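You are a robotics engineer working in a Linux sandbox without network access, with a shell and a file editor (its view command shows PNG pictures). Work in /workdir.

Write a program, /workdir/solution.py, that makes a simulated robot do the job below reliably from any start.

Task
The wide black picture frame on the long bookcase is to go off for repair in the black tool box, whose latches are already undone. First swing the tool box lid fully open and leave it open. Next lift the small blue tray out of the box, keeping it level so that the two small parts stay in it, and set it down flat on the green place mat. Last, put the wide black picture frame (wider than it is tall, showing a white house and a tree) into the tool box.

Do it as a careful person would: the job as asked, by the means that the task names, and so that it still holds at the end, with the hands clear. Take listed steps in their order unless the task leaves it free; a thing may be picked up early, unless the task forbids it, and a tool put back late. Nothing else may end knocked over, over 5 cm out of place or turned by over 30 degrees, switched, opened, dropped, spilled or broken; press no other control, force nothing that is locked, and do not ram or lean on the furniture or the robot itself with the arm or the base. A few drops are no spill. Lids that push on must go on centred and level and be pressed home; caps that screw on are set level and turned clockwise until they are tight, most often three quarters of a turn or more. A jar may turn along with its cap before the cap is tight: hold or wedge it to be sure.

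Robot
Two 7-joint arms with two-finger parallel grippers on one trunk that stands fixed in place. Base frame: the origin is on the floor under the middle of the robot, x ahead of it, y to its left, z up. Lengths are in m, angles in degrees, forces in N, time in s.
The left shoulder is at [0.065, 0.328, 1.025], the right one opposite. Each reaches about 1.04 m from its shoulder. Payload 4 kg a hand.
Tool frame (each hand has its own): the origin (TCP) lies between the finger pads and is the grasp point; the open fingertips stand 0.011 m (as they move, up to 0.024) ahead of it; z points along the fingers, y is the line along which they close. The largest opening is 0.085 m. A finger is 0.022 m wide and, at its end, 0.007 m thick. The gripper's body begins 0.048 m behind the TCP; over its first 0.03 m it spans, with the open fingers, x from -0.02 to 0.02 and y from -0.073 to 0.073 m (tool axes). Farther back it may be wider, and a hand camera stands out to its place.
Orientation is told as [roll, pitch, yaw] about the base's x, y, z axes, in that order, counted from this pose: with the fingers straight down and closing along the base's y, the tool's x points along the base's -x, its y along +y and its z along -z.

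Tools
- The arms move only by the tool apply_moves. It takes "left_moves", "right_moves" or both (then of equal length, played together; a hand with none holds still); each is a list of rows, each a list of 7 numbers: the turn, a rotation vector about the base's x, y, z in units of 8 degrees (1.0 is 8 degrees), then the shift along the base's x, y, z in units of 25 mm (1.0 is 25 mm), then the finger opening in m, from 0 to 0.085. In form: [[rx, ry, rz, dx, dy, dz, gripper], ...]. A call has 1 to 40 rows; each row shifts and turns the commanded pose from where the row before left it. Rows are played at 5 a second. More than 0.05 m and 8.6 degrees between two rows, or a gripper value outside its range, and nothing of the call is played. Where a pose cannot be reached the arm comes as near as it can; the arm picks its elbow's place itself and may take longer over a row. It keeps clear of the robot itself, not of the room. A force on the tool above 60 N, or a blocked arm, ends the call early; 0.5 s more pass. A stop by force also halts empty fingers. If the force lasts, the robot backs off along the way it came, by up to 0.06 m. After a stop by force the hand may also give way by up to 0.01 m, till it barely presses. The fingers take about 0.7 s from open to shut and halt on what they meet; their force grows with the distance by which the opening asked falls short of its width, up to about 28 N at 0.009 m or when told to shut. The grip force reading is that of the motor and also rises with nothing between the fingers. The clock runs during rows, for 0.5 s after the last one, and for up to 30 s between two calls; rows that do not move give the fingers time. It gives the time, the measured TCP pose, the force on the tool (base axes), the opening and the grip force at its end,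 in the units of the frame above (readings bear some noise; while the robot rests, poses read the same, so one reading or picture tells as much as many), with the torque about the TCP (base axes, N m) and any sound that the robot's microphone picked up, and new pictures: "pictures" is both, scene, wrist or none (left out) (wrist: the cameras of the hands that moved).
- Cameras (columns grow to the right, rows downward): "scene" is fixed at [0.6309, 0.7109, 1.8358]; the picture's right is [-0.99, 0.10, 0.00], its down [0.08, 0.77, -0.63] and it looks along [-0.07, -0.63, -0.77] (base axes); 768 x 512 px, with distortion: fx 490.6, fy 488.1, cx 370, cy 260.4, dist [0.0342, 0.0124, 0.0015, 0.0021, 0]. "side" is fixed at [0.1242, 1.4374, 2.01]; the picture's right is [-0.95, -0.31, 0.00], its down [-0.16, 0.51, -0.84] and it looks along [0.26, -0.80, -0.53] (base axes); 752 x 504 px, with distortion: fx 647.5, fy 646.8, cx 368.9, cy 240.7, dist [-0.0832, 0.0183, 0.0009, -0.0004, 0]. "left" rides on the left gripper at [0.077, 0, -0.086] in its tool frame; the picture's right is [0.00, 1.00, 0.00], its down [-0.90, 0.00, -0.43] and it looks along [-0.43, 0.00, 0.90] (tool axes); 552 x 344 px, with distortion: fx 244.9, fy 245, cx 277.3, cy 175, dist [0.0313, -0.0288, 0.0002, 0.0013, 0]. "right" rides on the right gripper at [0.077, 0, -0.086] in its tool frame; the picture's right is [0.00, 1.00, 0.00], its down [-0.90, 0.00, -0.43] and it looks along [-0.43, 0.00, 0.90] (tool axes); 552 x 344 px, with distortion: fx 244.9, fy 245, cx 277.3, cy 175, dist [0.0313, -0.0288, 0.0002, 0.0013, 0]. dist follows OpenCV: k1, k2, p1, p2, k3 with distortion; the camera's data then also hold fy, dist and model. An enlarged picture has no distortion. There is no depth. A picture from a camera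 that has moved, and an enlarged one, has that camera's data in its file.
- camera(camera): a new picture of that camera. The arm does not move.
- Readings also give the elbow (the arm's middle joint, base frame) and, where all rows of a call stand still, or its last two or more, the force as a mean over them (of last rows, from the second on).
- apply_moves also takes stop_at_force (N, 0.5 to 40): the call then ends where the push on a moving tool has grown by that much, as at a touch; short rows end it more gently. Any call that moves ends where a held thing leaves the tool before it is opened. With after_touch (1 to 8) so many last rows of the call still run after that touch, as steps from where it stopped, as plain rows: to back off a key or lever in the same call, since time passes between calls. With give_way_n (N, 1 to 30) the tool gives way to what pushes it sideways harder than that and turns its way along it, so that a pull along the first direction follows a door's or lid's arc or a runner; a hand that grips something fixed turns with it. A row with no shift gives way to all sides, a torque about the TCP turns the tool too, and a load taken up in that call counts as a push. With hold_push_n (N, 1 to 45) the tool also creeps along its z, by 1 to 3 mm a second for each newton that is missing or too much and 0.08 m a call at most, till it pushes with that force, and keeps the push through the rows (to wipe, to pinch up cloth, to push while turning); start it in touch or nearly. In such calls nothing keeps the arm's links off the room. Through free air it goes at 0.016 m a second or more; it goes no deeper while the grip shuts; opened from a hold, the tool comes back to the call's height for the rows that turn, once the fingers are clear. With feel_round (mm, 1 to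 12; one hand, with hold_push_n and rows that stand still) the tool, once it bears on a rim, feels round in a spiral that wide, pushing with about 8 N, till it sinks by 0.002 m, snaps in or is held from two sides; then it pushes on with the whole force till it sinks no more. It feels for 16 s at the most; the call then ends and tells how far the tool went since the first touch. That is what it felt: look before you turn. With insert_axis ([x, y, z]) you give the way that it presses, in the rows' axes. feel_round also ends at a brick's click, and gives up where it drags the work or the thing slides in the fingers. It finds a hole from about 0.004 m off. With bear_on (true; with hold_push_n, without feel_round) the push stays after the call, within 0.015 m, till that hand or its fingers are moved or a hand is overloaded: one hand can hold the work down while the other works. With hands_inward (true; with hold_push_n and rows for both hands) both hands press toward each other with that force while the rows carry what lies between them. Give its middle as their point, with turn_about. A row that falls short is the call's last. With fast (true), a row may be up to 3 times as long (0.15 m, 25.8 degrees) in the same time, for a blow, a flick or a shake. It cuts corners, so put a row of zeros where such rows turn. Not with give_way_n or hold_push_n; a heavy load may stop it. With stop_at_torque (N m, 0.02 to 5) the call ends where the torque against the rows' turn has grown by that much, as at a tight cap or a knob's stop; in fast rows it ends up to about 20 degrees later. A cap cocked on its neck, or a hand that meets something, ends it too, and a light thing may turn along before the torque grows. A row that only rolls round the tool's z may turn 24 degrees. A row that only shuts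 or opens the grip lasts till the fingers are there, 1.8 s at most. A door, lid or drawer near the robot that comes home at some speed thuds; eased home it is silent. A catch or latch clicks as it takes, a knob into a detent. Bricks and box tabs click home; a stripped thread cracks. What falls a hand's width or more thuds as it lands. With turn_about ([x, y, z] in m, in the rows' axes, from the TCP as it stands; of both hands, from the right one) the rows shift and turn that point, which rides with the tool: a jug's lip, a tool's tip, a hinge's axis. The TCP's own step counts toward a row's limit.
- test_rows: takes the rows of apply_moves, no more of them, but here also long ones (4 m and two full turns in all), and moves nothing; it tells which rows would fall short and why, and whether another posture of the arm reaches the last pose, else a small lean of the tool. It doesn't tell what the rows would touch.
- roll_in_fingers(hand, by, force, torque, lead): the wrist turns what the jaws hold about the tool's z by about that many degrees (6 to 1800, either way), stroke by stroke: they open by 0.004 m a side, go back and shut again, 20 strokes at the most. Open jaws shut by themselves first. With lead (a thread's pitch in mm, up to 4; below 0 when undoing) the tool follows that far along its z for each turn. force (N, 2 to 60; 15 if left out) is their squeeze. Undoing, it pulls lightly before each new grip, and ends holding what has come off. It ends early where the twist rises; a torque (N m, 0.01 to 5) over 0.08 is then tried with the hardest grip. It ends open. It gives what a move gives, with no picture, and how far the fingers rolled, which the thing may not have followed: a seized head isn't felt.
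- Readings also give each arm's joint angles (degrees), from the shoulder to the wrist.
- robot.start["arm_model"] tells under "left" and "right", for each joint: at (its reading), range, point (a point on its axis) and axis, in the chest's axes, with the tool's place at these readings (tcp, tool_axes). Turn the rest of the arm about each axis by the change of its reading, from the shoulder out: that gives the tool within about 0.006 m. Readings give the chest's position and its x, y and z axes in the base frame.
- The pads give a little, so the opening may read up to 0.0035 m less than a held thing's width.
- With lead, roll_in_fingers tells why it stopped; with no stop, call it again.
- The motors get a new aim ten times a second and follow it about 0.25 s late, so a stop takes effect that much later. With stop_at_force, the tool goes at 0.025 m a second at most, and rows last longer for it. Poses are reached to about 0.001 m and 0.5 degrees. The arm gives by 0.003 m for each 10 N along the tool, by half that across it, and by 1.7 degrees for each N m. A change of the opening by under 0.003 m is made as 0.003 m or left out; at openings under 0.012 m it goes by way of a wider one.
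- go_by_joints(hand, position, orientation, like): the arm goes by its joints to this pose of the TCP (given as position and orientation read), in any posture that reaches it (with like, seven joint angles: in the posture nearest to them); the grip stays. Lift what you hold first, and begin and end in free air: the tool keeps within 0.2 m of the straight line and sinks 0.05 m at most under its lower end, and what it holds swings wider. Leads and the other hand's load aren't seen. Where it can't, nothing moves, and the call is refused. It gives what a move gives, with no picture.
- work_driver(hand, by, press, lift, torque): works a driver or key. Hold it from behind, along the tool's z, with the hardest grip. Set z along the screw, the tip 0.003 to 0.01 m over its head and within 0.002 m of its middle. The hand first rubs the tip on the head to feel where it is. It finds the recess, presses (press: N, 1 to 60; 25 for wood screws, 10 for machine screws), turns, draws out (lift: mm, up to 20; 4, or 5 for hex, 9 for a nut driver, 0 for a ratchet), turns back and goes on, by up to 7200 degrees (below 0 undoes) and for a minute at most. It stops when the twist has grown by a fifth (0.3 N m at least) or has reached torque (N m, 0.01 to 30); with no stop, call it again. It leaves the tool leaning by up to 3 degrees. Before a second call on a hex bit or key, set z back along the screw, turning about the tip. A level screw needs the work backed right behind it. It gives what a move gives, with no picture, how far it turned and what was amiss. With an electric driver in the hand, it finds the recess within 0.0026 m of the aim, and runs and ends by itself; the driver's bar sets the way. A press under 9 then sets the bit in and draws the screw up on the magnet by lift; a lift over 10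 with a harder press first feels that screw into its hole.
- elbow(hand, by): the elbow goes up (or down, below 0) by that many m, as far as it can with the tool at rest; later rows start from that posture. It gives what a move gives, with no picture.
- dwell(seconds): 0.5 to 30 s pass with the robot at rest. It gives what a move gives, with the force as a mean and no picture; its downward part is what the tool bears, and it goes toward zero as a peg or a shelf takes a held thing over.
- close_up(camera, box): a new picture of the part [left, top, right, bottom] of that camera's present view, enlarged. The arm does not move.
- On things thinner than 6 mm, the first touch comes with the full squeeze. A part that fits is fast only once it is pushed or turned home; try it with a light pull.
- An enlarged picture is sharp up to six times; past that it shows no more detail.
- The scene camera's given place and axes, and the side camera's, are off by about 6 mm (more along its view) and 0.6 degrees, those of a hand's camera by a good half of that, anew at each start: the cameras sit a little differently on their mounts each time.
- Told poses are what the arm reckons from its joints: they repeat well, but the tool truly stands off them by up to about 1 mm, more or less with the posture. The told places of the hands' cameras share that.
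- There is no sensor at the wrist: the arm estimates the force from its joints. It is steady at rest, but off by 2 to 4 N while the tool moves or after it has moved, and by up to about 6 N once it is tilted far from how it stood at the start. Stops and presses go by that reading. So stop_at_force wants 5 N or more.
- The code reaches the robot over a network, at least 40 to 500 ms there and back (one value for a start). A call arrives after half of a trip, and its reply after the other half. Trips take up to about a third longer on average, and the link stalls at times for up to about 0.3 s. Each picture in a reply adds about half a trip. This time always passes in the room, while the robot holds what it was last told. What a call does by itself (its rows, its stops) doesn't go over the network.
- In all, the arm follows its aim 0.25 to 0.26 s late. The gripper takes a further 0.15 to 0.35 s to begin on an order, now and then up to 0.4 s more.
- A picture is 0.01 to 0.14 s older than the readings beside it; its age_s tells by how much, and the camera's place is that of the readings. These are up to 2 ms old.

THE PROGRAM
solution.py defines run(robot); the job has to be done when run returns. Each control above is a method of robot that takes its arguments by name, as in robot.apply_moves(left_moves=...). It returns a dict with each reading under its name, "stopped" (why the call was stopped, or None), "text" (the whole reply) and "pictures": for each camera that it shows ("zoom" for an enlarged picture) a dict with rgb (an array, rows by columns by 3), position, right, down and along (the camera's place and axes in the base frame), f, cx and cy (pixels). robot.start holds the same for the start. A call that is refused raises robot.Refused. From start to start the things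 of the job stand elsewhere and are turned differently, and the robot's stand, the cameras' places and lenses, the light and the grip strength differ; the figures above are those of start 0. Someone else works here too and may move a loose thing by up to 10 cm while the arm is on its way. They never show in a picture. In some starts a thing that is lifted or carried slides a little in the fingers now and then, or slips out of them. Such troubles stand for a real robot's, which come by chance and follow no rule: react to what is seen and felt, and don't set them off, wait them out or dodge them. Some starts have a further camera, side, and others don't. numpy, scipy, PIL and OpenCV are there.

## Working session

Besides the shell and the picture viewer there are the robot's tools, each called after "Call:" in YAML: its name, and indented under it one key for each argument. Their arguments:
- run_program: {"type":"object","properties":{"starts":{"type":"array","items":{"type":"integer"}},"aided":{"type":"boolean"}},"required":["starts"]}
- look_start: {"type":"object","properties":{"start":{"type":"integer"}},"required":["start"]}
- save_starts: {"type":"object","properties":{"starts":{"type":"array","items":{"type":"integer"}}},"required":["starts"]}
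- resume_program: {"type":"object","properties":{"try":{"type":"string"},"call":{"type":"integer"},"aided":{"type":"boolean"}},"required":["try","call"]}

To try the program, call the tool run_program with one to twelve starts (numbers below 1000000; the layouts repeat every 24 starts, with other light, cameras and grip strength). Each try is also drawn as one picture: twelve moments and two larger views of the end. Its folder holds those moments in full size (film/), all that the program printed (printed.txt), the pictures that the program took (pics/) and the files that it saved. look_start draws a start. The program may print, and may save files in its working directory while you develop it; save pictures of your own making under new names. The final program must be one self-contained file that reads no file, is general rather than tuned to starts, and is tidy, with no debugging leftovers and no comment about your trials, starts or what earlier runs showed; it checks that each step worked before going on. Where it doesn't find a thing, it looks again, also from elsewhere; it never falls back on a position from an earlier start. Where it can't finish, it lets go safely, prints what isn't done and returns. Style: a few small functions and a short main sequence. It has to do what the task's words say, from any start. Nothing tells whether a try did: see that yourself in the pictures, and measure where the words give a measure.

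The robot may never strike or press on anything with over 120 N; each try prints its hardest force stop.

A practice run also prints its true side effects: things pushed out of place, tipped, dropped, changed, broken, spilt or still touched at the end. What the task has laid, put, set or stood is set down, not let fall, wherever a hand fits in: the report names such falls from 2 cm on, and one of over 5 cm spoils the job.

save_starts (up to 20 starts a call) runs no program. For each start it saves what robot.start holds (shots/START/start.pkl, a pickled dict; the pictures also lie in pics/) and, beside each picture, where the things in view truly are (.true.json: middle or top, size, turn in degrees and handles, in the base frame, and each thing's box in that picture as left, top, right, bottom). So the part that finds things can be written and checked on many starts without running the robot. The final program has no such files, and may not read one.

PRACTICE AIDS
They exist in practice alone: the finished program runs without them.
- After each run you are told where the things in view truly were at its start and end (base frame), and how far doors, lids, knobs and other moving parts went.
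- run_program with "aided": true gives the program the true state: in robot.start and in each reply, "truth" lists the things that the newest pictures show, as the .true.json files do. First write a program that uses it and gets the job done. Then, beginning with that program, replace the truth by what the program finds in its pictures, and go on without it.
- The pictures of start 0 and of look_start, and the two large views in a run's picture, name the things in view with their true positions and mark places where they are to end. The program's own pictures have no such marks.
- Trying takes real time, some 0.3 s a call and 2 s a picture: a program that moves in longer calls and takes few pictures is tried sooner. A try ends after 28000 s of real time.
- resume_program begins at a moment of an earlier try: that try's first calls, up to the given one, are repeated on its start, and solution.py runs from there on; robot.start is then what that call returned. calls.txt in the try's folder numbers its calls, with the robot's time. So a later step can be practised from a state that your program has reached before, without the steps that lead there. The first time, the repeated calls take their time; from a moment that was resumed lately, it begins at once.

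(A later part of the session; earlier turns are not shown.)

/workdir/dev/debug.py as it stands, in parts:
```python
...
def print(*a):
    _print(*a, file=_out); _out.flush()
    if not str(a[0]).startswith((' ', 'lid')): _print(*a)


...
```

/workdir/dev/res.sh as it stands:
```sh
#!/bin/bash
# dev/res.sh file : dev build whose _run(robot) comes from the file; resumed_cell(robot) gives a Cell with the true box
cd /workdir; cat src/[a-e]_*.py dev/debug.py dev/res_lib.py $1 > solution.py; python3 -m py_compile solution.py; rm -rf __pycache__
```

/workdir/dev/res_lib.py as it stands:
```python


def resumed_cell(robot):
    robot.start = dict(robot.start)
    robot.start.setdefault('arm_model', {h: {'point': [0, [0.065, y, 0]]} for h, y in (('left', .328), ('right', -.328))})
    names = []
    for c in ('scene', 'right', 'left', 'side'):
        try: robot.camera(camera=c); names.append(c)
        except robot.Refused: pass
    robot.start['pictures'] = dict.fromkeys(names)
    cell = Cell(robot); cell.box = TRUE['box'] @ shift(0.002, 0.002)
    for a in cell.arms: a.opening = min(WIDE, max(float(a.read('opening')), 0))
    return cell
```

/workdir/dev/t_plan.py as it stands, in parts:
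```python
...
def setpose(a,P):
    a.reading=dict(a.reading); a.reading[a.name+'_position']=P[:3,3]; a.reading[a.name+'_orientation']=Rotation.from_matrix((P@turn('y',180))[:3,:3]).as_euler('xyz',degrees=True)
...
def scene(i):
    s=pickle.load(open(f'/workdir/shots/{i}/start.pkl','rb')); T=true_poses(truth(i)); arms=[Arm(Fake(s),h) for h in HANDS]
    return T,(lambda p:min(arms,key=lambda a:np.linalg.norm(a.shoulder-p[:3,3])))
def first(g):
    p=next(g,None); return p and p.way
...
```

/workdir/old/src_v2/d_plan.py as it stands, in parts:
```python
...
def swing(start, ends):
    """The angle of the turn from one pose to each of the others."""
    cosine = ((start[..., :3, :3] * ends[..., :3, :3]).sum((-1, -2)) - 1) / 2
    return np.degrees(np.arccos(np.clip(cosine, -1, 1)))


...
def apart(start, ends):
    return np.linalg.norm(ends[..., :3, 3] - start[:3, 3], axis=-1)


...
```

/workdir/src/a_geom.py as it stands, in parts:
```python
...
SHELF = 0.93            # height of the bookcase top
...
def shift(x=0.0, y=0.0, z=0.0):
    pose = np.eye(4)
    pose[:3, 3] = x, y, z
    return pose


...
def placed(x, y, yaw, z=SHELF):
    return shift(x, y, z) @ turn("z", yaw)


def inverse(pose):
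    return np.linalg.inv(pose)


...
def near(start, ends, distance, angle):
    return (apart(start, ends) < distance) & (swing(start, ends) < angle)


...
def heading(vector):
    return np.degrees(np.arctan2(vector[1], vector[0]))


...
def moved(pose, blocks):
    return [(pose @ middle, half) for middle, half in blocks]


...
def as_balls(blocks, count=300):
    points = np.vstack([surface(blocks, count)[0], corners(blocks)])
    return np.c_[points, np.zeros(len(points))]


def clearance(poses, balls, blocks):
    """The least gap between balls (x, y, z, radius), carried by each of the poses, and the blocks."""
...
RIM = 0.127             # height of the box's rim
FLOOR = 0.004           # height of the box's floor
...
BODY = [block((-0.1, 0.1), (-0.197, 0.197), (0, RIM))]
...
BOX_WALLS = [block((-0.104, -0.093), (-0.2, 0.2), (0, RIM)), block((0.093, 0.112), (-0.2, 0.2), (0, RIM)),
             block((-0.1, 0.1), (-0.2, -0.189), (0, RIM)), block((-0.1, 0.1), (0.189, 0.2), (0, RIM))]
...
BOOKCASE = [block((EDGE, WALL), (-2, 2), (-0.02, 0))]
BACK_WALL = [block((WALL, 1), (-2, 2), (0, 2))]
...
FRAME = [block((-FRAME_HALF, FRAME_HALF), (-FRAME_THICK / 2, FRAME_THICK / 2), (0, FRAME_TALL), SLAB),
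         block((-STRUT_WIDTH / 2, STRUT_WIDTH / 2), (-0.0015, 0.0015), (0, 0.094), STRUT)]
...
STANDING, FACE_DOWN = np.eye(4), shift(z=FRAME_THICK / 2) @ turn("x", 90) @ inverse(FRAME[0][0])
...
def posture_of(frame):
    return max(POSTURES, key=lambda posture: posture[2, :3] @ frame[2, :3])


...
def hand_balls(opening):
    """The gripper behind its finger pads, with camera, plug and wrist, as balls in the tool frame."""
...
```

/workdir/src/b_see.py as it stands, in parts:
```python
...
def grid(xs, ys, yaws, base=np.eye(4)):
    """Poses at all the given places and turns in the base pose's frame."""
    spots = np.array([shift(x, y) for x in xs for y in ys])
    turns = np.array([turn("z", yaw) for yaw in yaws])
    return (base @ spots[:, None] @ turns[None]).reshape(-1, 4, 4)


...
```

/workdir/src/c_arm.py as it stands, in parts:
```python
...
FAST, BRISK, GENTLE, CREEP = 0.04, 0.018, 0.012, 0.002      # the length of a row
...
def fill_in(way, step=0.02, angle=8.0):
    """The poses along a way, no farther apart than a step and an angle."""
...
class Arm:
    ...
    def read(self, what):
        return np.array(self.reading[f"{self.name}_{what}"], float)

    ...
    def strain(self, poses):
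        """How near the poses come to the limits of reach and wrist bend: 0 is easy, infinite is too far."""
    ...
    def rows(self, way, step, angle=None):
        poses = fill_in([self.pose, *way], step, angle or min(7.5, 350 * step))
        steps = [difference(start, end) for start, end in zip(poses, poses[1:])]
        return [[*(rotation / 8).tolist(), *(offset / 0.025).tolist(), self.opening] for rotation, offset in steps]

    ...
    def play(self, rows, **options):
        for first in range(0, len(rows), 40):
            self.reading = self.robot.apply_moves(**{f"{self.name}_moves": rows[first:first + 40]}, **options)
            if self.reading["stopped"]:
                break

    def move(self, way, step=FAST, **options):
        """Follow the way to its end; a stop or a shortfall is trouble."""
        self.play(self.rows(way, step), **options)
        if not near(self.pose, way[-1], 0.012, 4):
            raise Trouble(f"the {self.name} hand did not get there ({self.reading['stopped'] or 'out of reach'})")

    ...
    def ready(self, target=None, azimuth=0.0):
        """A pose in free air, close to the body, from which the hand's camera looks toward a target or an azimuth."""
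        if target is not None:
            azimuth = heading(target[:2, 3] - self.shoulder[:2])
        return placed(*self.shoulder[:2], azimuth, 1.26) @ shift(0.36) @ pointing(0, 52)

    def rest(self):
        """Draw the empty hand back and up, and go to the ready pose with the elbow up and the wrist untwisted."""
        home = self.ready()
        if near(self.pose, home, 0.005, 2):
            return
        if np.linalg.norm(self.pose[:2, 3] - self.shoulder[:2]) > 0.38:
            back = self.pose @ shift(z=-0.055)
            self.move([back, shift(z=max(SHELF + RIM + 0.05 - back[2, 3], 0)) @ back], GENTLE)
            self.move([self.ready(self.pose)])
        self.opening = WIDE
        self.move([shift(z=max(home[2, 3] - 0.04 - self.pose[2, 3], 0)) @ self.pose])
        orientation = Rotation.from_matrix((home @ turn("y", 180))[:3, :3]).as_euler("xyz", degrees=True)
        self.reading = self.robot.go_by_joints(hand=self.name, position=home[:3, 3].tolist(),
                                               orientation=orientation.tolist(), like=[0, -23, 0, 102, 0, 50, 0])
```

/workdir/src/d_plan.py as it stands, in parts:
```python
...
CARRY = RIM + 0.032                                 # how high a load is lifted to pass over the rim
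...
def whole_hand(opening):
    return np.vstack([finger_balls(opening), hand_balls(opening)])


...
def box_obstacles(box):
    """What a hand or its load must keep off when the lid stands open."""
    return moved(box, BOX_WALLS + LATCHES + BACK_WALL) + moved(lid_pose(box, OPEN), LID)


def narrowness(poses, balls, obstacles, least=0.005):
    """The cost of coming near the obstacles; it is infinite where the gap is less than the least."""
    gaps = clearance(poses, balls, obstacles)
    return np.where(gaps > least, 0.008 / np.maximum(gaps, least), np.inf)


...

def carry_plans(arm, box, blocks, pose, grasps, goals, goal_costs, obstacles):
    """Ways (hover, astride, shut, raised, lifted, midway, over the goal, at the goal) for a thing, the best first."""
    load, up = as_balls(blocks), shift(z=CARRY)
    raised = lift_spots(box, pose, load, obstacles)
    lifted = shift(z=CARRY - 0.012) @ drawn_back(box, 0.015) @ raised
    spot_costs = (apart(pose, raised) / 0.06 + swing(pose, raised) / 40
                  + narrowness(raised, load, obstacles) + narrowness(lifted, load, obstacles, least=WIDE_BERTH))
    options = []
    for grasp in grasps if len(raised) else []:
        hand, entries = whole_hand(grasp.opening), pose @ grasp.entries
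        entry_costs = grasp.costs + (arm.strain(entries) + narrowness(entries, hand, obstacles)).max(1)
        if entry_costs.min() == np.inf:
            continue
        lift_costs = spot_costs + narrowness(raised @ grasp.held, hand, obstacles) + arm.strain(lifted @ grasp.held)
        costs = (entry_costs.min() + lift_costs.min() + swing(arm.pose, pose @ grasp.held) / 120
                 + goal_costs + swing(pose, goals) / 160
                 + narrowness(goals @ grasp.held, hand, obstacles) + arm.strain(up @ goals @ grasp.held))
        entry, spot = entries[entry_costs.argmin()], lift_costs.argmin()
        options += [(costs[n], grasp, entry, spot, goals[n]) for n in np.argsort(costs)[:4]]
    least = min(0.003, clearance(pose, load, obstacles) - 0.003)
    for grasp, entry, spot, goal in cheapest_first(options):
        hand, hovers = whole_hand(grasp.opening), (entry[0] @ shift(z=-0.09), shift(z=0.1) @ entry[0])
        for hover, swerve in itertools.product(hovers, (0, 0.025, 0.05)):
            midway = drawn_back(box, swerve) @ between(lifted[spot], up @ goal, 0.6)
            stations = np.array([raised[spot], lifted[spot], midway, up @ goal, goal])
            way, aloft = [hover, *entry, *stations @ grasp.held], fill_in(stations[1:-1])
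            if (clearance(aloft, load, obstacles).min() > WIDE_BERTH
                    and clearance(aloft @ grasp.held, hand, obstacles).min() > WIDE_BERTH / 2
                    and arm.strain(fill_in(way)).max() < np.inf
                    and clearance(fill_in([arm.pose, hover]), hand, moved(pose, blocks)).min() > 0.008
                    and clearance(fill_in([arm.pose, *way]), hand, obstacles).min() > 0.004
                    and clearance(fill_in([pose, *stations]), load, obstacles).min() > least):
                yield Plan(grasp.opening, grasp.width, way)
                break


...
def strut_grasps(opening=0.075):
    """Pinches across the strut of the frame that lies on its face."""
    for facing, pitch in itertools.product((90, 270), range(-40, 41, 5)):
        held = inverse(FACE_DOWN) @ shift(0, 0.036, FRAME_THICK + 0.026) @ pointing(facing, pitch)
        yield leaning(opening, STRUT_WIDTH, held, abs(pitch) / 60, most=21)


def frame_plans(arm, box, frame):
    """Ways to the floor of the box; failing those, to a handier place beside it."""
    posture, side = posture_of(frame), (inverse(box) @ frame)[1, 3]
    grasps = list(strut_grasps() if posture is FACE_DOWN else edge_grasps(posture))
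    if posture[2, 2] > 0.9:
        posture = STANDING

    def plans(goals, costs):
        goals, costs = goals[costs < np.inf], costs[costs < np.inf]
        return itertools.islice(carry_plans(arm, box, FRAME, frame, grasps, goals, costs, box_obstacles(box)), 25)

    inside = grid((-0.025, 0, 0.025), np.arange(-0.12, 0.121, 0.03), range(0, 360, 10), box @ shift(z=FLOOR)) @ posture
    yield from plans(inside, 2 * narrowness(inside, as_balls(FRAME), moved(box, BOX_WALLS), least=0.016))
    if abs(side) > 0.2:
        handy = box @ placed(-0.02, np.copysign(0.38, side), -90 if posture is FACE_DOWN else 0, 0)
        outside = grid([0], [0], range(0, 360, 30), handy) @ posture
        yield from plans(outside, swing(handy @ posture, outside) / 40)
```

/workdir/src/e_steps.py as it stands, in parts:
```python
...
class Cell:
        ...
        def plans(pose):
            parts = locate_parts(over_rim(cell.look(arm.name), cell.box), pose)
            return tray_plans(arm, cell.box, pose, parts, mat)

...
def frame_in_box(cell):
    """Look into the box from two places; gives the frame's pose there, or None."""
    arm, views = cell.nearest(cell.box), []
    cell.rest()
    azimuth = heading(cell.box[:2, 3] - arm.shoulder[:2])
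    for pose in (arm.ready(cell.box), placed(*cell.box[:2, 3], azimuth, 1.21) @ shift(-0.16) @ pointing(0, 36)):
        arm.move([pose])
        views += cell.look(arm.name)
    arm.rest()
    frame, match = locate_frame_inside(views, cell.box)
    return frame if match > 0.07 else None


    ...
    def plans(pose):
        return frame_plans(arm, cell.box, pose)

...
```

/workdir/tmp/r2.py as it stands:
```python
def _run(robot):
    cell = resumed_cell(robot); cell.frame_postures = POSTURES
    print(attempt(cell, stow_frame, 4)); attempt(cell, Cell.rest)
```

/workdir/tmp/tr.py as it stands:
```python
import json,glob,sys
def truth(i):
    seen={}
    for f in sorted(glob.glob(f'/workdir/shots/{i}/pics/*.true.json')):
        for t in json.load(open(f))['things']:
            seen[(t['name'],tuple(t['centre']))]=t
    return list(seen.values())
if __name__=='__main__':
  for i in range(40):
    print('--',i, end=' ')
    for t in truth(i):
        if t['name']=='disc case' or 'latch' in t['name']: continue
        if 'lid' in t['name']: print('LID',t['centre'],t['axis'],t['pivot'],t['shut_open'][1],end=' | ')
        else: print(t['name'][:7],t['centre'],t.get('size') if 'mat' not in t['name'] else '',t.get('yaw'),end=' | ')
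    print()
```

```bash
cd /workdir; cat > tmp/m9.py <<'E'
import sys; sys.path.insert(0,'/workdir/dev'); argv=sys.argv; sys.argv=argv[:1]
from t_plan import *
rng=np.random.default_rng(int(argv[1]))
def direct(a,box,frame,grasps,goals,costs):
    goals,costs=goals[costs<np.inf],costs[costs<np.inf]
    return next(carry_plans(a,box,FRAME,frame,grasps,goals,costs,box_obstacles(box)),None)
G=list(strut_grasps())
for i in (8,0,3,10,20,2):
    T,nearest=scene(i); box=T['box']; res=[]
    for k in range(6):
        while 1:
            frame=box@placed(rng.uniform(-0.03,0.13),rng.uniform(-0.45,-0.29),rng.uniform(0,360),0)@FACE_DOWN
            if clearance(frame,as_balls(FRAME),moved(box,BODY+BACK_WALL))>0.002: break
        a=nearest(frame); setpose(a,a.ready(frame)); r=''
        for P in (FACE_DOWN,STANDING):
            inside=grid((-0.025,0,0.025),np.arange(-0.12,0.121,0.03),range(0,360,10),box@shift(z=FLOOR))@P
            r+='1' if direct(a,box,frame,G,inside,2*narrowness(inside,as_balls(FRAME),moved(box,BOX_WALLS),least=0.016)) else '.'
        for P in (FACE_DOWN,STANDING):
            outside=grid([0],[0],range(0,360,30),box@placed(-0.02,-0.38,0,0))@P
            r+='1' if direct(a,box,frame,G,outside,np.zeros(12)) else '.'
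        res.append(r)
    print(i,box[:2,3]*1000,res,flush=True)
E
(python3 tmp/m9.py 0 > tmp/m9a.txt & python3 tmp/m9.py 1 > tmp/m9b.txt; wait); sort -n tmp/m9a.txt tmp/m9b.txt
```

```text
0 [680.  10.] ['1.11', '1.11', '....', '1.11', '1.11', '1.11']
0 [680.  10.] ['1.11', '1.11', '1.11', '1.11', '1.11', '1.11']
2 [680.  10.] ['1.11', '1.11', '1.11', '1.11', '1.11', '1.11']
2 [680.  10.] ['1.11', '1.11', '1.11', '1.11', '1.11', '1.11']
3 [630.  10.] ['1.11', '1.11', '1.11', '1.11', '1.11', '1.11']
3 [630.  10.] ['1.11', '1.11', '1.11', '1.11', '1.11', '1.11']
8 [730.  60.] ['..11', '1.11', '..11', '1.11', '1.11', '..11']
8 [730.  60.] ['1.11', '1.11', '..11', '..11', '1.11', '..1.']
10 [680.  60.] ['..11', '1.11', '1.11', '..11', '1.11', '..11']
10 [680.  60.] ['..11', '1.11', '1.11', '1.11', '1.11', '1.11']
20 [ 488. -474.] ['1.11', '1.11', '1.11', '1.11', '1.11', '1.11']
20 [ 488. -474.] ['1.11', '1.11', '1.11', '1.11', '1.11', '1.11']
```

```bash
cd /workdir; python3 - <<'E'
p='src/d_plan.py'; s=open(p).read()
a=s.index("    if abs(side) > 0.2:")
s=s[:a]+'''    if abs(side) > 0.2:
        handy = box @ shift(-0.02, np.copysign(0.38, side))
        spots = grid([0], [0], range(0, 360, 30), handy)
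        for outside in (spots, spots @ posture):
            yield from plans(outside, swing(handy, spots) / 40)
'''
s=s.replace('"""Ways to the floor of the box; failing those, to a handier place beside it."""','"""Ways to the floor of the box; failing those, to a handier place beside it, standing if it can be."""')
open(p,'w').write(s)
p='src/e_steps.py'; s=open(p).read()
s=s.replace("frame if match > 0.07 else None","frame if match > 0.1 else None")
open(p,'w').write(s)
E
dev/res.sh tmp/r2.py
```

```text
(no output)
```

Call:
resume_program:
  try: "runs/024_start152"
  call: 117
  aided: true

```text
start 152: the program ran to its end; ended at 327 s after 48 calls; force stops 0; side effects: frame was dropped, not set down; picture frame was let fall 12 cm into its place; picture: runs/026_start152/film.png
truly, at the start (base frame, m): tool box lid middle [0.727, 0.06, 1.095], turned to -0.0 degrees (shut 0.0, open 100.0); cork place mat middle [0.73, 0.39, 0.931], turned -90.0 degrees; picture frame middle [0.746, -0.253, 1.002], turned 138.0 degrees; tool box left latch middle [0.597, 0.172, 1.02], turned to 90.0 degrees (shut 0.0, open 90.0); tool box right latch middle [0.597, -0.052, 1.02], turned to 90.0 degrees (shut 0.0, open 90.0); disc case middle [0.678, 0.341, 0.812], turned -90.0 degrees; disc case middle [0.677, 0.377, 0.812], turned -90.0 degrees; disc case middle [0.679, 0.305, 0.812], turned -90.0 degrees; disc case middle [0.682, 0.317, 0.812], turned -90.0 degrees; disc case middle [0.681, 0.293, 0.812], turned -90.0 degrees; disc case middle [0.683, 0.353, 0.812], turned -90.0 degrees; disc case middle [0.679, 0.269, 0.812], turned -90.0 degrees; disc case middle [0.686, 0.329, 0.812], turned -90.0 degrees; disc case middle [0.685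, 0.365, 0.812], turned -90.0 degrees; disc case middle [0.68, 0.401, 0.812], turned -90.0 degrees; disc case middle [0.678, 0.257, 0.812], turned -90.0 degrees
truly, at the end (base frame, m): tool box lid middle [0.899, 0.063, 1.153], turned to 100.0 degrees (shut 0.0, open 100.0); label dish middle [0.73, 0.392, 0.943], turned -45.0 degrees; cork place mat middle [0.73, 0.39, 0.931], turned -90.0 degrees; picture frame middle [0.753, -0.227, 0.946], turned 12.0 degrees; gig box top [0.733, 0.062, 0.934], turned -90.0 degrees; tool box right latch middle [0.601, -0.051, 1.02], turned to 90.0 degrees (shut 0.0, open 90.0); tool box left latch middle [0.599, 0.173, 1.02], turned to 90.0 degrees (shut 0.0, open 90.0); tape box middle [0.722, -0.261, 0.79], turned -88.0 degrees; disc case middle [0.681, -0.442, 0.812], turned -90.0 degrees; tape box middle [0.721, -0.258, 0.774], turned -94.0 degrees; tool box middle [0.731, 0.062, 0.994], turned -90.0 degrees; disc case middle [0.678, -0.454, 0.812], turned -90.0 degrees; tape box middle [0.728, -0.254, 0.758], turned -96.0 degrees; disc case middle [0.679, -0.526, 0.812], turned -90.0 degrees; fader cap middle [0.715, 0.406, 0.943], turned -44.0 degrees
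truly, parts that move: tool box lid turns from 0 (shut) to 100 (open) degrees: -0 at the start, -0 to 100 on the way, 100 at the end; tool box left latch turns from 0 (shut) to 90 (open) degrees: 90 at the start, 90 to 90 on the way, 90 at the end; tool box right latch turns from 0 (shut) to 90 (open) degrees: 90 at the start, 90 to 90 on the way, 90 at the end
stow_frame: the frame met something on its way down
stow_frame: the right hand did not get there (out of reach)
stow_frame: the right hand did not get there (out of reach)
stow_frame: the right hand did not get there (out of reach)
False
rest: the right hand did not get there (out of reach)
rest: the right hand did not get there (out of reach)
rest: the right hand did not get there (out of reach)
rest: the right hand did not get there (out of reach)
rest: the right hand did not get there (out of reach)
```

```bash
cd /workdir; grep -v "^  #[0-9]* l " runs/026_start152/log.txt | cut -c1-235 | sed -n 8,60p
```

```text
 * frame at [ 801. -310.  961.] yaw 144.6 posture 4 ERR [  2.7 -10.8   0.    0.6] match 0.41 25.4s
  #21 r t258 n1 p[ 414.8 -321.  1259.9] o[   0   52 -178] F[-0.2 -0.9  1.7] op85.2 q[  0 -28   0 108  -1  48   2]   
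  #23 r t263 n11 p[ 787.6 -290.4 1056. ] o[  14   15 -126] F[-1.  -1.2 -0.3] op75.1 q[  4  48   9  35 -11  78  54]   
  #24 look [('tool box ', [0.899, 0.063, 1.153], 100.0), ('label dis', [0.73, 0.392, 0.943], 0), ('picture f', [0.832, -0.252, 0.946], 102)]
 * confirm frame at [ 797. -309.  961.] yaw 145.0 posture 4 ERR [-0.7 -9.7  0.   1. ] match 0.99 moved 3 mm 0 deg
  #29 r t268 n1 p[ 788.5 -283.  1058.2] o[  14   10 -125] F[-0.1 -0.5  0.6] op75.1 q[ 6 52 11 26 -8 85 53]   
  #30 r t273 n8 p[ 815.2 -282.8  972. ] o[  14   10 -125] F[0.  0.2 1.3] op75.1 q[ 7 57 10 32 -8 75 53] {'stop_at_force': 12.0}  
  #31 look [('tool box ', [0.899, 0.063, 1.153], 100.0), ('label dis', [0.73, 0.392, 0.943], 0), ('picture f', [0.832, -0.252, 0.946], 102)]
 * confirm frame at [ 796. -309.  961.] yaw 143.6 posture 4 ERR [-2.  -9.7  0.  -0.4] match 0.99 moved 1 mm 1 deg
  #32 r t274 n1 p[ 815.2 -282.8  972.3] o[  14   10 -125] F[-0.1  0.3  1.3] op75.1 q[ 7 56 10 32 -8 75 53]   
  #33 r t276 n3 p[ 815.1 -282.9  972.3] o[  14   10 -125] F[-1.1 -0.3  1. ] op50.0 q[ 7 56 10 32 -8 75 53] {'pictures': 'wrist'}  
      held [('picture f', [25.0, 26.0, -26.0], 102)]
  #34 r t284 n37 p[ 706.8 -309.8 1119.3] o[-180   68  -29] F[-0.8 -2.4  1.3] op51.2 q[  12   51  -15  110  -41 -106   24] {'pictures': 'wrist'}  
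      held [('picture f', [16.0, -7.0, 50.0], 3)]
  #35 r t290 n11 p[ 707.1 -311.4 1023.5] o[-180   68  -29] F[-1.2 -1.7  4.1] op50.8 q[  22   63    0  107  -49 -105    8] {'stop_at_force': 5.0, 'pictures': 'wrist'} stopped in row 9 (right hand): the force on the tool changed by as mu
      held [('picture f', [18.0, -8.0, 48.0], 4)]
  #36 r t291 n36 p[ 707.5 -311.3 1023.4] o[-180   68  -29] F[-1.1 -1.2  2.3] op50.8 q[  23   63    2  107  -50 -104    7] {'stop_at_force': 5.0, 'pictures': 'wrist'} stopped in row 3 (right hand): the force on the tool changed by as mu
      held [('picture f', [17.0, -8.0, 49.0], 4)]
  #37 r t301 n40 p[ 689.7 -321.  1128.7] o[  22   37 -134] F[ 0.2 -0.5  1. ] op0.0 q[-30  20 -35  85   5  36  35] {'stop_at_force': 15.0, 'pictures': 'wrist'} stopped in row 35 (right hand): the held thing left the tool; the comm [('he
      held []
  #38 r t309 n16 p[ 814.6 -281.8 1002.9] o[  14   10 -125] F[-0.7 -0.1 -0.4] op0.0 q[  0  59 -23  24  22  82  45] {'stop_at_force': 5.0, 'pictures': 'wrist'}  
      held [('picture f', [-53.0, 48.0, -57.0], 102)]
  #39 r t313 n20 p[ 814.6 -284.1  968.3] o[  14   10 -125] F[0.1 0.  1.6] op0.0 q[ -2  58 -23  32  22  76  43] {'stop_at_force': 5.0, 'pictures': 'wrist'} stopped in row 20 (right hand): the force on the tool changed by as mu 
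      held [('picture f', [-53.0, 50.0, -22.0], 102)]
  #40 r t316 n3 p[ 814.3 -284.3  968.5] o[  14   10 -125] F[-0.2 -1.1  0.6] op74.8 q[ -2  58 -23  31  22  76  43]   
stow_frame: the frame met something on its way down
  #41 r t319 n13 p[ 797.4 -283.9 1078.8] o[  14   10 -125] F[-0.3 -0.3 -1.7] op74.8 q[  4  62 -21   1  22 100  50]   
stow_frame: the right hand did not get there (out of reach)
  #42 r t320 n6 p[ 788.9 -284.1 1098.4] o[  15   10 -125] F[-0.1 -0.3  0.3] op74.8 q[  4  59 -17   2  18 101  50]   
stow_frame: the right hand did not get there (out of reach)
  #43 r t321 n6 p[ 779.9 -285.1 1118.5] o[  15   10 -125] F[ 0.6 -0.3  0.4] op74.8 q[  4  58 -16   2  17 102  50]   
stow_frame: the right hand did not get there (out of reach)
False
  #44 r t323 n6 p[ 774.7 -284.9 1129.9] o[  15   11 -124] F[ 0.3 -0.9 -0.5] op74.8 q[  4  56 -16   3  17 102  50]   
rest: the right hand did not get there (out of reach)
  #45 r t324 n6 p[ 770.7 -285.  1138.7] o[  15   11 -124] F[ 0.1 -0.2 -1.4] op74.8 q[  4  56 -16   1  17 104  50]   
rest: the right hand did not get there (out of reach)
  #46 r t325 n6 p[ 765.1 -284.9 1149.2] o[  16   11 -124] F[ 0.  -0.5 -0.2] op74.8 q[  4  55 -16   2  17 104  50]   
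rest: the right hand did not get there (out of reach)
  #47 r t326 n6 p[ 760.3 -285.  1158. ] o[  16   11 -124] F[-0.1  0.6  0.6] op74.8 q[  4  54 -15   1  17 105  50]   
rest: the right hand did not get there (out of reach)
  #48 r t327 n6 p[ 756.1 -285.  1167.5] o[  16   12 -124] F[ 1.4 -0.5  0.6] op74.8 q[  4  53 -16   3  16 104  50]   
rest: the right hand did not get there (out of reach)
```

View /workdir/runs/026_start152/film.png

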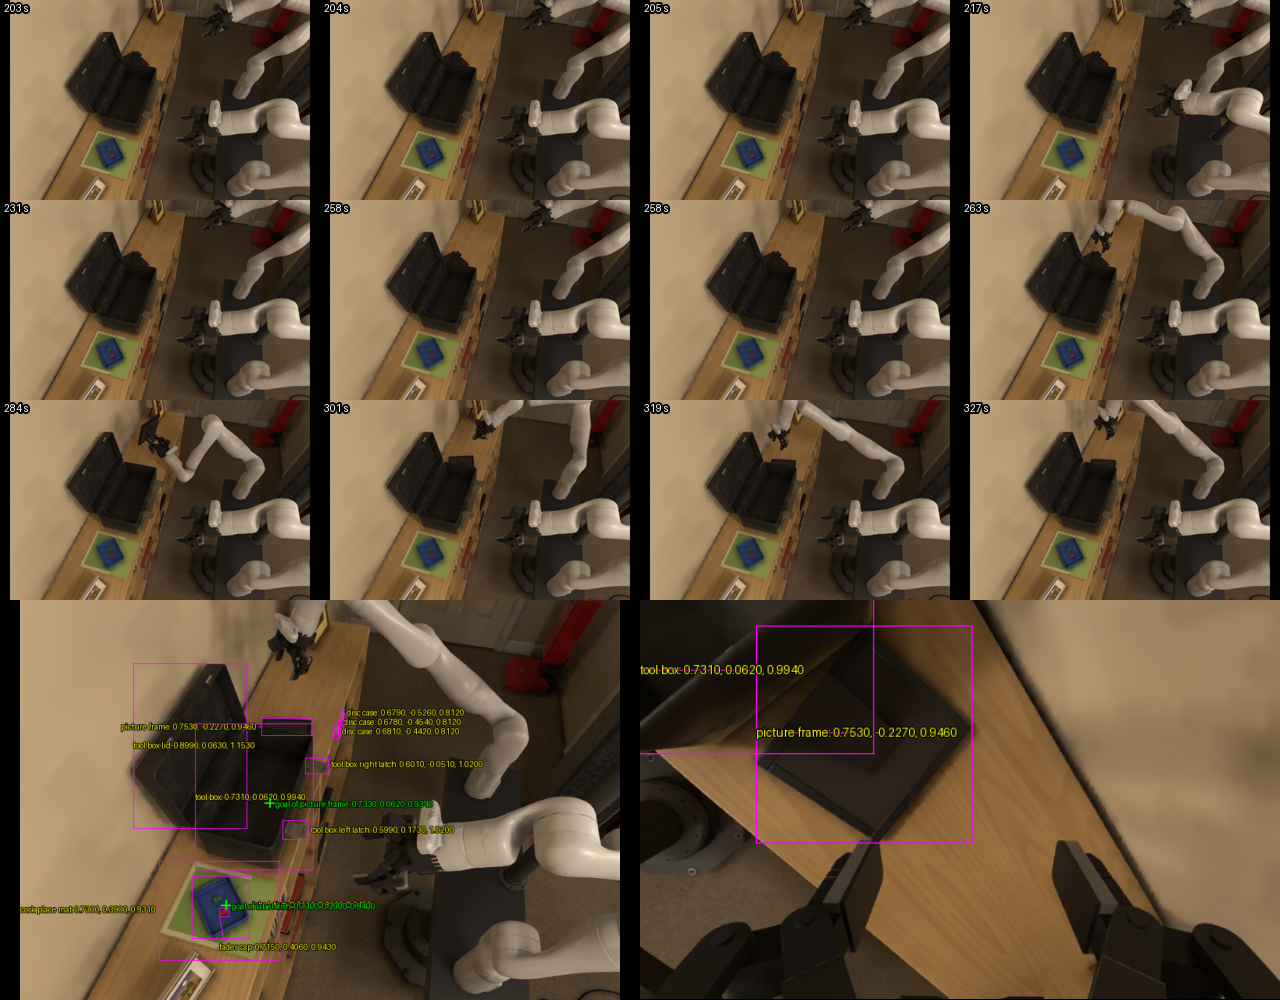

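```bash
cd /workdir; python3 - <<'E'
p='src/d_plan.py'; s=open(p).read()
s=s.replace("""        hand, entries = whole_hand(grasp.opening), pose @ grasp.entries
        entry_costs = grasp.costs + (arm.strain(entries) + narrowness(entries, hand, obstacles)).max(1)
        if entry_costs.min() == np.inf:
            continue
        lift_costs = spot_costs + narrowness(raised @ grasp.held, hand, obstacles) + arm.strain(lifted @ grasp.held)
        costs = (entry_costs.min() + lift_costs.min() + swing(arm.pose, pose @ grasp.held) / 120
                 + goal_costs + swing(pose, goals) / 160
                 + narrowness(goals @ grasp.held, hand, obstacles) + arm.strain(up @ goals @ grasp.held))
""","""        hand, entries = whole_hand(grasp.opening), pose @ grasp.entries
        entry_costs = grasp.costs + (arm.strain(entries) + narrowness(entries, hand, obstacles)).max(1)
        if entry_costs.min() == np.inf:
            continue
        lift_costs = spot_costs + narrowness(raised @ grasp.held, hand, obstacles) + arm.strain(lifted @ grasp.held)
        costs = (entry_costs.min() + lift_costs.min() + swing(arm.pose, pose @ grasp.held) / 120
                 + goal_costs + swing(pose, goals) / 160
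                 + narrowness(goals @ grasp.held, hand, obstacles) + arm.strain(up @ goals @ grasp.held))
""")
s=s.replace("""                    and clearance(fill_in([arm.pose, *way]), hand, obstacles).min() > 0.004
""","""                    and clearance(fill_in([arm.pose, *way]), hand, obstacles).min() > 0.004
                    and clearance(fill_in(way), hand_balls(grasp.opening), moved(box, BOOKCASE)).min() > 0.012
""")
a=s.index("    if abs(side) > 0.2:")
s=s[:a]+'''    if abs(side) > 0.2:
        handy = box @ placed(-0.04, np.copysign(0.38, side), -90 if posture is FACE_DOWN else 0, 0)
        outside = grid([0], [0], range(0, 360, 15), handy) @ posture
        yield from plans(outside, np.where(near(frame, outside, 0.03, 20), np.inf, swing(handy @ posture, outside) / 20))
'''
s=s.replace("to a handier place beside it, standing if it can be.","to a handier place beside it.")
open(p,'w').write(s)
p='src/c_arm.py'; s=open(p).read()
s=s.replace("""            self.move([back, shift(z=max(SHELF + RIM + 0.05 - back[2, 3], 0)) @ back], GENTLE)
""","""            self.play(self.rows([back, shift(z=max(SHELF + RIM + 0.05 - back[2, 3], 0)) @ back], GENTLE))
""")
open(p,'w').write(s)
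E
cat > tmp/m10.py <<'E'
import sys; sys.path.insert(0,'/workdir/dev'); argv=sys.argv; sys.argv=argv[:1]
from t_plan import *
rng=np.random.default_rng(int(argv[1]))
for i in (8,10,8):
    T,nearest=scene(i); box=T['box']
    for k in range(6):
        while 1:
            frame=box@placed(rng.uniform(-0.03,0.13),rng.uniform(-0.45,-0.29),rng.uniform(0,360),0)@FACE_DOWN
            if clearance(frame,as_balls(FRAME),moved(box,BODY+BACK_WALL))>0.002: break
        r=[]
        for step in range(5):
            rel=inverse(box)@frame@inverse(posture_of(frame)); r.append('(%.0f %.0f y%.0f)'%(*rel[:2,3]*100,heading(rel[:2,0])))
            if abs(rel[1,3])<0.2: break
            a=nearest(frame); setpose(a,a.ready(frame)); p=first(frame_plans(a,box,frame))
            if p is None: r.append('NONE'); break
            # the held pose: the raised station is a pure shift and yaw of the frame
            G=min(strut_grasps(),key=lambda g:min(apart(p[2],frame@g.entries[:,1])*100+swing(p[2],frame@g.entries[:,1])))
            frame=p[-1]@inverse(G.held)
        print(i,' '.join(r),flush=True)
E
(python3 tmp/m10.py 0 > tmp/m9a.txt & python3 tmp/m10.py 1 > tmp/m9b.txt; wait); sort -n tmp/m9a.txt tmp/m9b.txt
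```

```text
8 (-0 -31 y-165) (-4 -38 y-90) (-0 -6 y-90)
8 (-1 -32 y-114) (-0 -6 y-90)
8 (-2 -32 y-77) (-0 -6 y-90)
8 (-3 -32 y-31) (-0 -6 y-90)
8 (-3 -33 y-166) (-0 -6 y-90)
8 (0 -41 y-90) (-0 -6 y-90)
8 (0 -44 y-52) (-0 -6 y-90)
8 (1 -31 y21) (-4 -38 y30) (-4 -38 y165) (-4 -38 y135) (-4 -38 y165)
8 (1 -37 y-7) (-4 -38 y15) (-4 -38 y165) (-4 -38 y135) (-4 -38 y165)
8 (1 -45 y-128) (-0 -6 y-90)
8 (10 -38 y-162) (-0 -6 y-90)
8 (10 -41 y19) (-4 -38 y15) (-4 -38 y165) (-4 -38 y135) (-4 -38 y165)
8 (10 -42 y-71) (-0 -6 y-90)
8 (11 -31 y170) (-4 -38 y165) (-4 -38 y135) (-4 -38 y165) (-4 -38 y135)
8 (11 -44 y-97) (-0 -6 y-90)
8 (12 -32 y1) (-0 -6 y-90)
8 (2 -32 y109) (-4 -38 y165) (-4 -38 y135) (-4 -38 y165) (-4 -38 y135)
8 (2 -43 y162) (-4 -38 y135) (-4 -38 y165) (-4 -38 y135) (-4 -38 y165)
8 (3 -36 y116) (-4 -38 y165) (-4 -38 y135) (-4 -38 y165) (-4 -38 y135)
8 (4 -43 y145) (-4 -38 y165) (-4 -38 y135) (-4 -38 y165) (-4 -38 y135)
8 (5 -37 y-89) (-0 -6 y-90)
8 (7 -33 y-164) (-4 -38 y-90) (-0 -6 y-90)
8 (7 -40 y141) (-4 -38 y165) (-4 -38 y135) (-4 -38 y165) (-4 -38 y135)
8 (7 -41 y15) (-4 -38 y15) (-4 -38 y165) (-4 -38 y135) (-4 -38 y165)
10 (-1 -34 y-127) (-0 -6 y-90)
10 (-2 -35 y-53) (-0 -6 y-90)
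10 (-2 -37 y165) (-0 -6 y-90)
10 (1 -42 y-11) (-0 -6 y-90)
10 (2 -38 y10) (-4 -38 y-15) (-0 -6 y-90)
10 (5 -31 y-24) (-0 -6 y-90)
10 (5 -43 y-136) (-0 -6 y-90)
10 (6 -41 y-58) (-0 -6 y-90)
10 (7 -39 y-1) (-0 -6 y-90)
10 (8 -39 y49) (-4 -38 y-0) (-0 -6 y-90)
10 (9 -35 y-30) (-0 -6 y-90)
10 (9 -37 y112) (-4 -38 y180) (-0 -6 y-90)
```

```bash
cd /workdir; python3 - <<'E'
p='src/d_plan.py'; s=open(p).read()
s=s.replace("def carry_plans(arm, box, blocks, pose, grasps, goals, goal_costs, obstacles):","def carry_plans(arm, box, blocks, pose, grasps, goals, goal_costs, obstacles, height=CARRY):")
s=s.replace("load, up = as_balls(blocks), shift(z=CARRY)","load, up = as_balls(blocks), shift(z=height)")
s=s.replace("lifted = shift(z=CARRY - 0.012) @","lifted = shift(z=height - 0.012) @")
s=s.replace("""    def plans(goals, costs):
        goals, costs = goals[costs < np.inf], costs[costs < np.inf]
        return itertools.islice(carry_plans(arm, box, FRAME, frame, grasps, goals, costs, box_obstacles(box)), 25)
""","""    def plans(goals, costs, height):
        goals, costs, obstacles = goals[costs < np.inf], costs[costs < np.inf], box_obstacles(box)
        return itertools.islice(carry_plans(arm, box, FRAME, frame, grasps, goals, costs, obstacles, height), 25)
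""")
s=s.replace("moved(box, BOX_WALLS), least=0.016))\n","moved(box, BOX_WALLS), least=0.016), CARRY)\n")
s=s.replace("        yield from plans(outside, np.where(near(frame, outside, 0.03, 20), np.inf, swing(handy @ posture, outside) / 20))\n","        yield from plans(outside, swing(handy @ posture, outside) / 20, 0.04)\n")
open(p,'w').write(s)
E
(python3 tmp/m10.py 0 > tmp/m9a.txt & python3 tmp/m10.py 1 > tmp/m9b.txt; wait); sort -n tmp/m9a.txt tmp/m9b.txt
```

```text
8 (-0 -31 y-165) (-4 -38 y-90) (-0 -6 y-90)
8 (-1 -32 y-114) (-0 -6 y-90)
8 (-2 -32 y-77) (-0 -6 y-90)
8 (-3 -32 y-31) (-0 -6 y-90)
8 (-3 -33 y-166) (-0 -6 y-90)
8 (0 -41 y-90) (-0 -6 y-90)
8 (0 -44 y-52) (-0 -6 y-90)
8 (1 -31 y21) (-4 -38 y-90) (-0 -6 y-90)
8 (1 -37 y-7) (-4 -38 y-90) (-0 -6 y-90)
8 (1 -45 y-128) (-0 -6 y-90)
8 (10 -38 y-162) (-0 -6 y-90)
8 (10 -41 y19) (-4 -38 y-90) (-0 -6 y-90)
8 (10 -42 y-71) (-0 -6 y-90)
8 (11 -31 y170) (-4 -38 y-90) (-0 -6 y-90)
8 (11 -44 y-97) (-0 -6 y-90)
8 (12 -32 y1) (-0 -6 y-90)
8 (2 -32 y109) (-4 -38 y-165) (-0 -6 y-90)
8 (2 -43 y162) (-4 -38 y-90) (-0 -6 y-90)
8 (3 -36 y116) (-4 -38 y-165) (-0 -6 y-90)
8 (4 -43 y145) (-4 -38 y-180) (-0 -6 y-90)
8 (5 -37 y-89) (-0 -6 y-90)
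8 (7 -33 y-164) (-4 -38 y-90) (-0 -6 y-90)
8 (7 -40 y141) (-4 -38 y180) (-0 -6 y-90)
8 (7 -41 y15) (-4 -38 y-90) (-0 -6 y-90)
10 (-1 -34 y-127) (-0 -6 y-90)
10 (-2 -35 y-53) (-0 -6 y-90)
10 (-2 -37 y165) (-0 -6 y-90)
10 (1 -42 y-11) (-0 -6 y-90)
10 (2 -38 y10) (-4 -38 y-90) (-0 -6 y-90)
10 (5 -31 y-24) (-0 -6 y-90)
10 (5 -43 y-136) (-0 -6 y-90)
10 (6 -41 y-58) (-0 -6 y-90)
10 (7 -39 y-1) (-0 -6 y-90)
10 (8 -39 y49) (-4 -38 y-60) (-0 -6 y-90)
10 (9 -35 y-30) (-0 -6 y-90)
10 (9 -37 y112) (-4 -38 y-120) (-0 -6 y-90)
```

```bash
cd /workdir; dev/res.sh tmp/r2.py; python3 dev/t_plan.py 0 3 5 7 8 10 12 20 | cut -c1-200
```

```text
0 lid l t90 | tray t15 0.65 sl12 | frame [ -5. -38.] 37 p[ 63 -37 105] t32 az17 drag0 sl28 -> p[ 68  -5 106] t32 az50 0.58 2.2s
3 lid l t90 | tray t10 0.31 sl12 | frame [ -2. -29.] 146 p[ 61 -28 106] t46 az-22 drag0 sl12 -> p[ 63  -2 107] t46 az72 0.06 2.3s
5 lid l t90 | tray t20 0.39 sl12 | frame [ -0. -38.] -134 p[ 68 -37 106] t46 az58 drag0 sl12 -> p[ 68  -5 107] t46 az72 0.42 2.4s
7 lid l t90 | tray t10 0.42 sl12 | frame [ -9. -40.] 102 p[ 54 -39 105] t32 az82 drag0 sl51 -> p[ 63  -2 106] t32 az60 0.33 2.2s
8 lid l t90 | tray t25 0.46 sl12 | frame [  2. -31.] 138 p[ 73 -24 106] t46 az-30 drag0 sl28 -> p[ 72  -5 107] t46 az72 0.98 2.0s
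10 lid l t90 | tray t15 0.50 sl12 | frame [ -2. -36.] -61 p[ 66 -30 106] t46 az-73 drag0 sl12 -> p[ 68   0 107] t46 az58 0.20 2.1s
12 lid l t90 | tray t20 0.50 sl12 | frame [ 14. -38.] 107 p[ 82 -37 106] t48 az-54 drag19 sl90 -> p[ 68  -5 107] t46 az72 0.42 2.0s
20 lid r t52 | tray t10 0.80 sl12 | frame [  5. -46.] -2 p[ 19 -83 105] t19 az-85 drag0 sl51 -> p[ 49 -47 106] t19 az7 0.00 2.0s
```

Call:
resume_program:
  try: "runs/024_start152"
  call: 117
  aided: true

```text
start 152: the program ran to its end; ended at 638 s after 160 calls; force stops 0; side effects: none; picture: runs/027_start152/film.png
truly, at the start (base frame, m): tool box lid middle [0.727, 0.06, 1.095], turned to -0.0 degrees (shut 0.0, open 100.0); cork place mat middle [0.73, 0.39, 0.931], turned -90.0 degrees; picture frame middle [0.746, -0.253, 1.002], turned 138.0 degrees; tool box left latch middle [0.597, 0.172, 1.02], turned to 90.0 degrees (shut 0.0, open 90.0); tool box right latch middle [0.597, -0.052, 1.02], turned to 90.0 degrees (shut 0.0, open 90.0); disc case middle [0.678, 0.341, 0.812], turned -90.0 degrees; disc case middle [0.677, 0.377, 0.812], turned -90.0 degrees; disc case middle [0.679, 0.305, 0.812], turned -90.0 degrees; disc case middle [0.682, 0.317, 0.812], turned -90.0 degrees; disc case middle [0.681, 0.293, 0.812], turned -90.0 degrees; disc case middle [0.683, 0.353, 0.812], turned -90.0 degrees; disc case middle [0.679, 0.269, 0.812], turned -90.0 degrees; disc case middle [0.686, 0.329, 0.812], turned -90.0 degrees; disc case middle [0.685, 0.365, 0.812], turned -90.0 degrees; disc case middle [0.68, 0.401, 0.812], turned -90.0 degrees; disc case middle [0.678, 0.257, 0.812], turned -90.0 degrees
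truly, at the end (base frame, m): tool box lid middle [0.899, 0.063, 1.153], turned to 100.0 degrees (shut 0.0, open 100.0); label dish middle [0.73, 0.392, 0.943], turned -45.0 degrees; cork place mat middle [0.73, 0.39, 0.931], turned -90.0 degrees; picture frame middle [0.698, -0.318, 0.946], turned -164.0 degrees; gig box top [0.733, 0.062, 0.934], turned -90.0 degrees; tool box left latch middle [0.6, 0.173, 1.02], turned to 90.0 degrees (shut 0.0, open 90.0); tool box right latch middle [0.601, -0.051, 1.02], turned to 90.0 degrees (shut 0.0, open 90.0); fader cap middle [0.715, 0.406, 0.943], turned -44.0 degrees
truly, parts that move: tool box lid turns from 0 (shut) to 100 (open) degrees: -0 at the start, -0 to 100 on the way, 100 at the end; tool box left latch turns from 0 (shut) to 90 (open) degrees: 90 at the start, 90 to 90 on the way, 90 at the end; tool box right latch turns from 0 (shut) to 90 (open) degrees: 90 at the start, 90 to 90 on the way, 90 at the end
stow_frame: the frame is not seen in the box
stow_frame: the frame is not seen in the box
stow_frame: the frame was missed
stow_frame: the frame is not where it was
False
```

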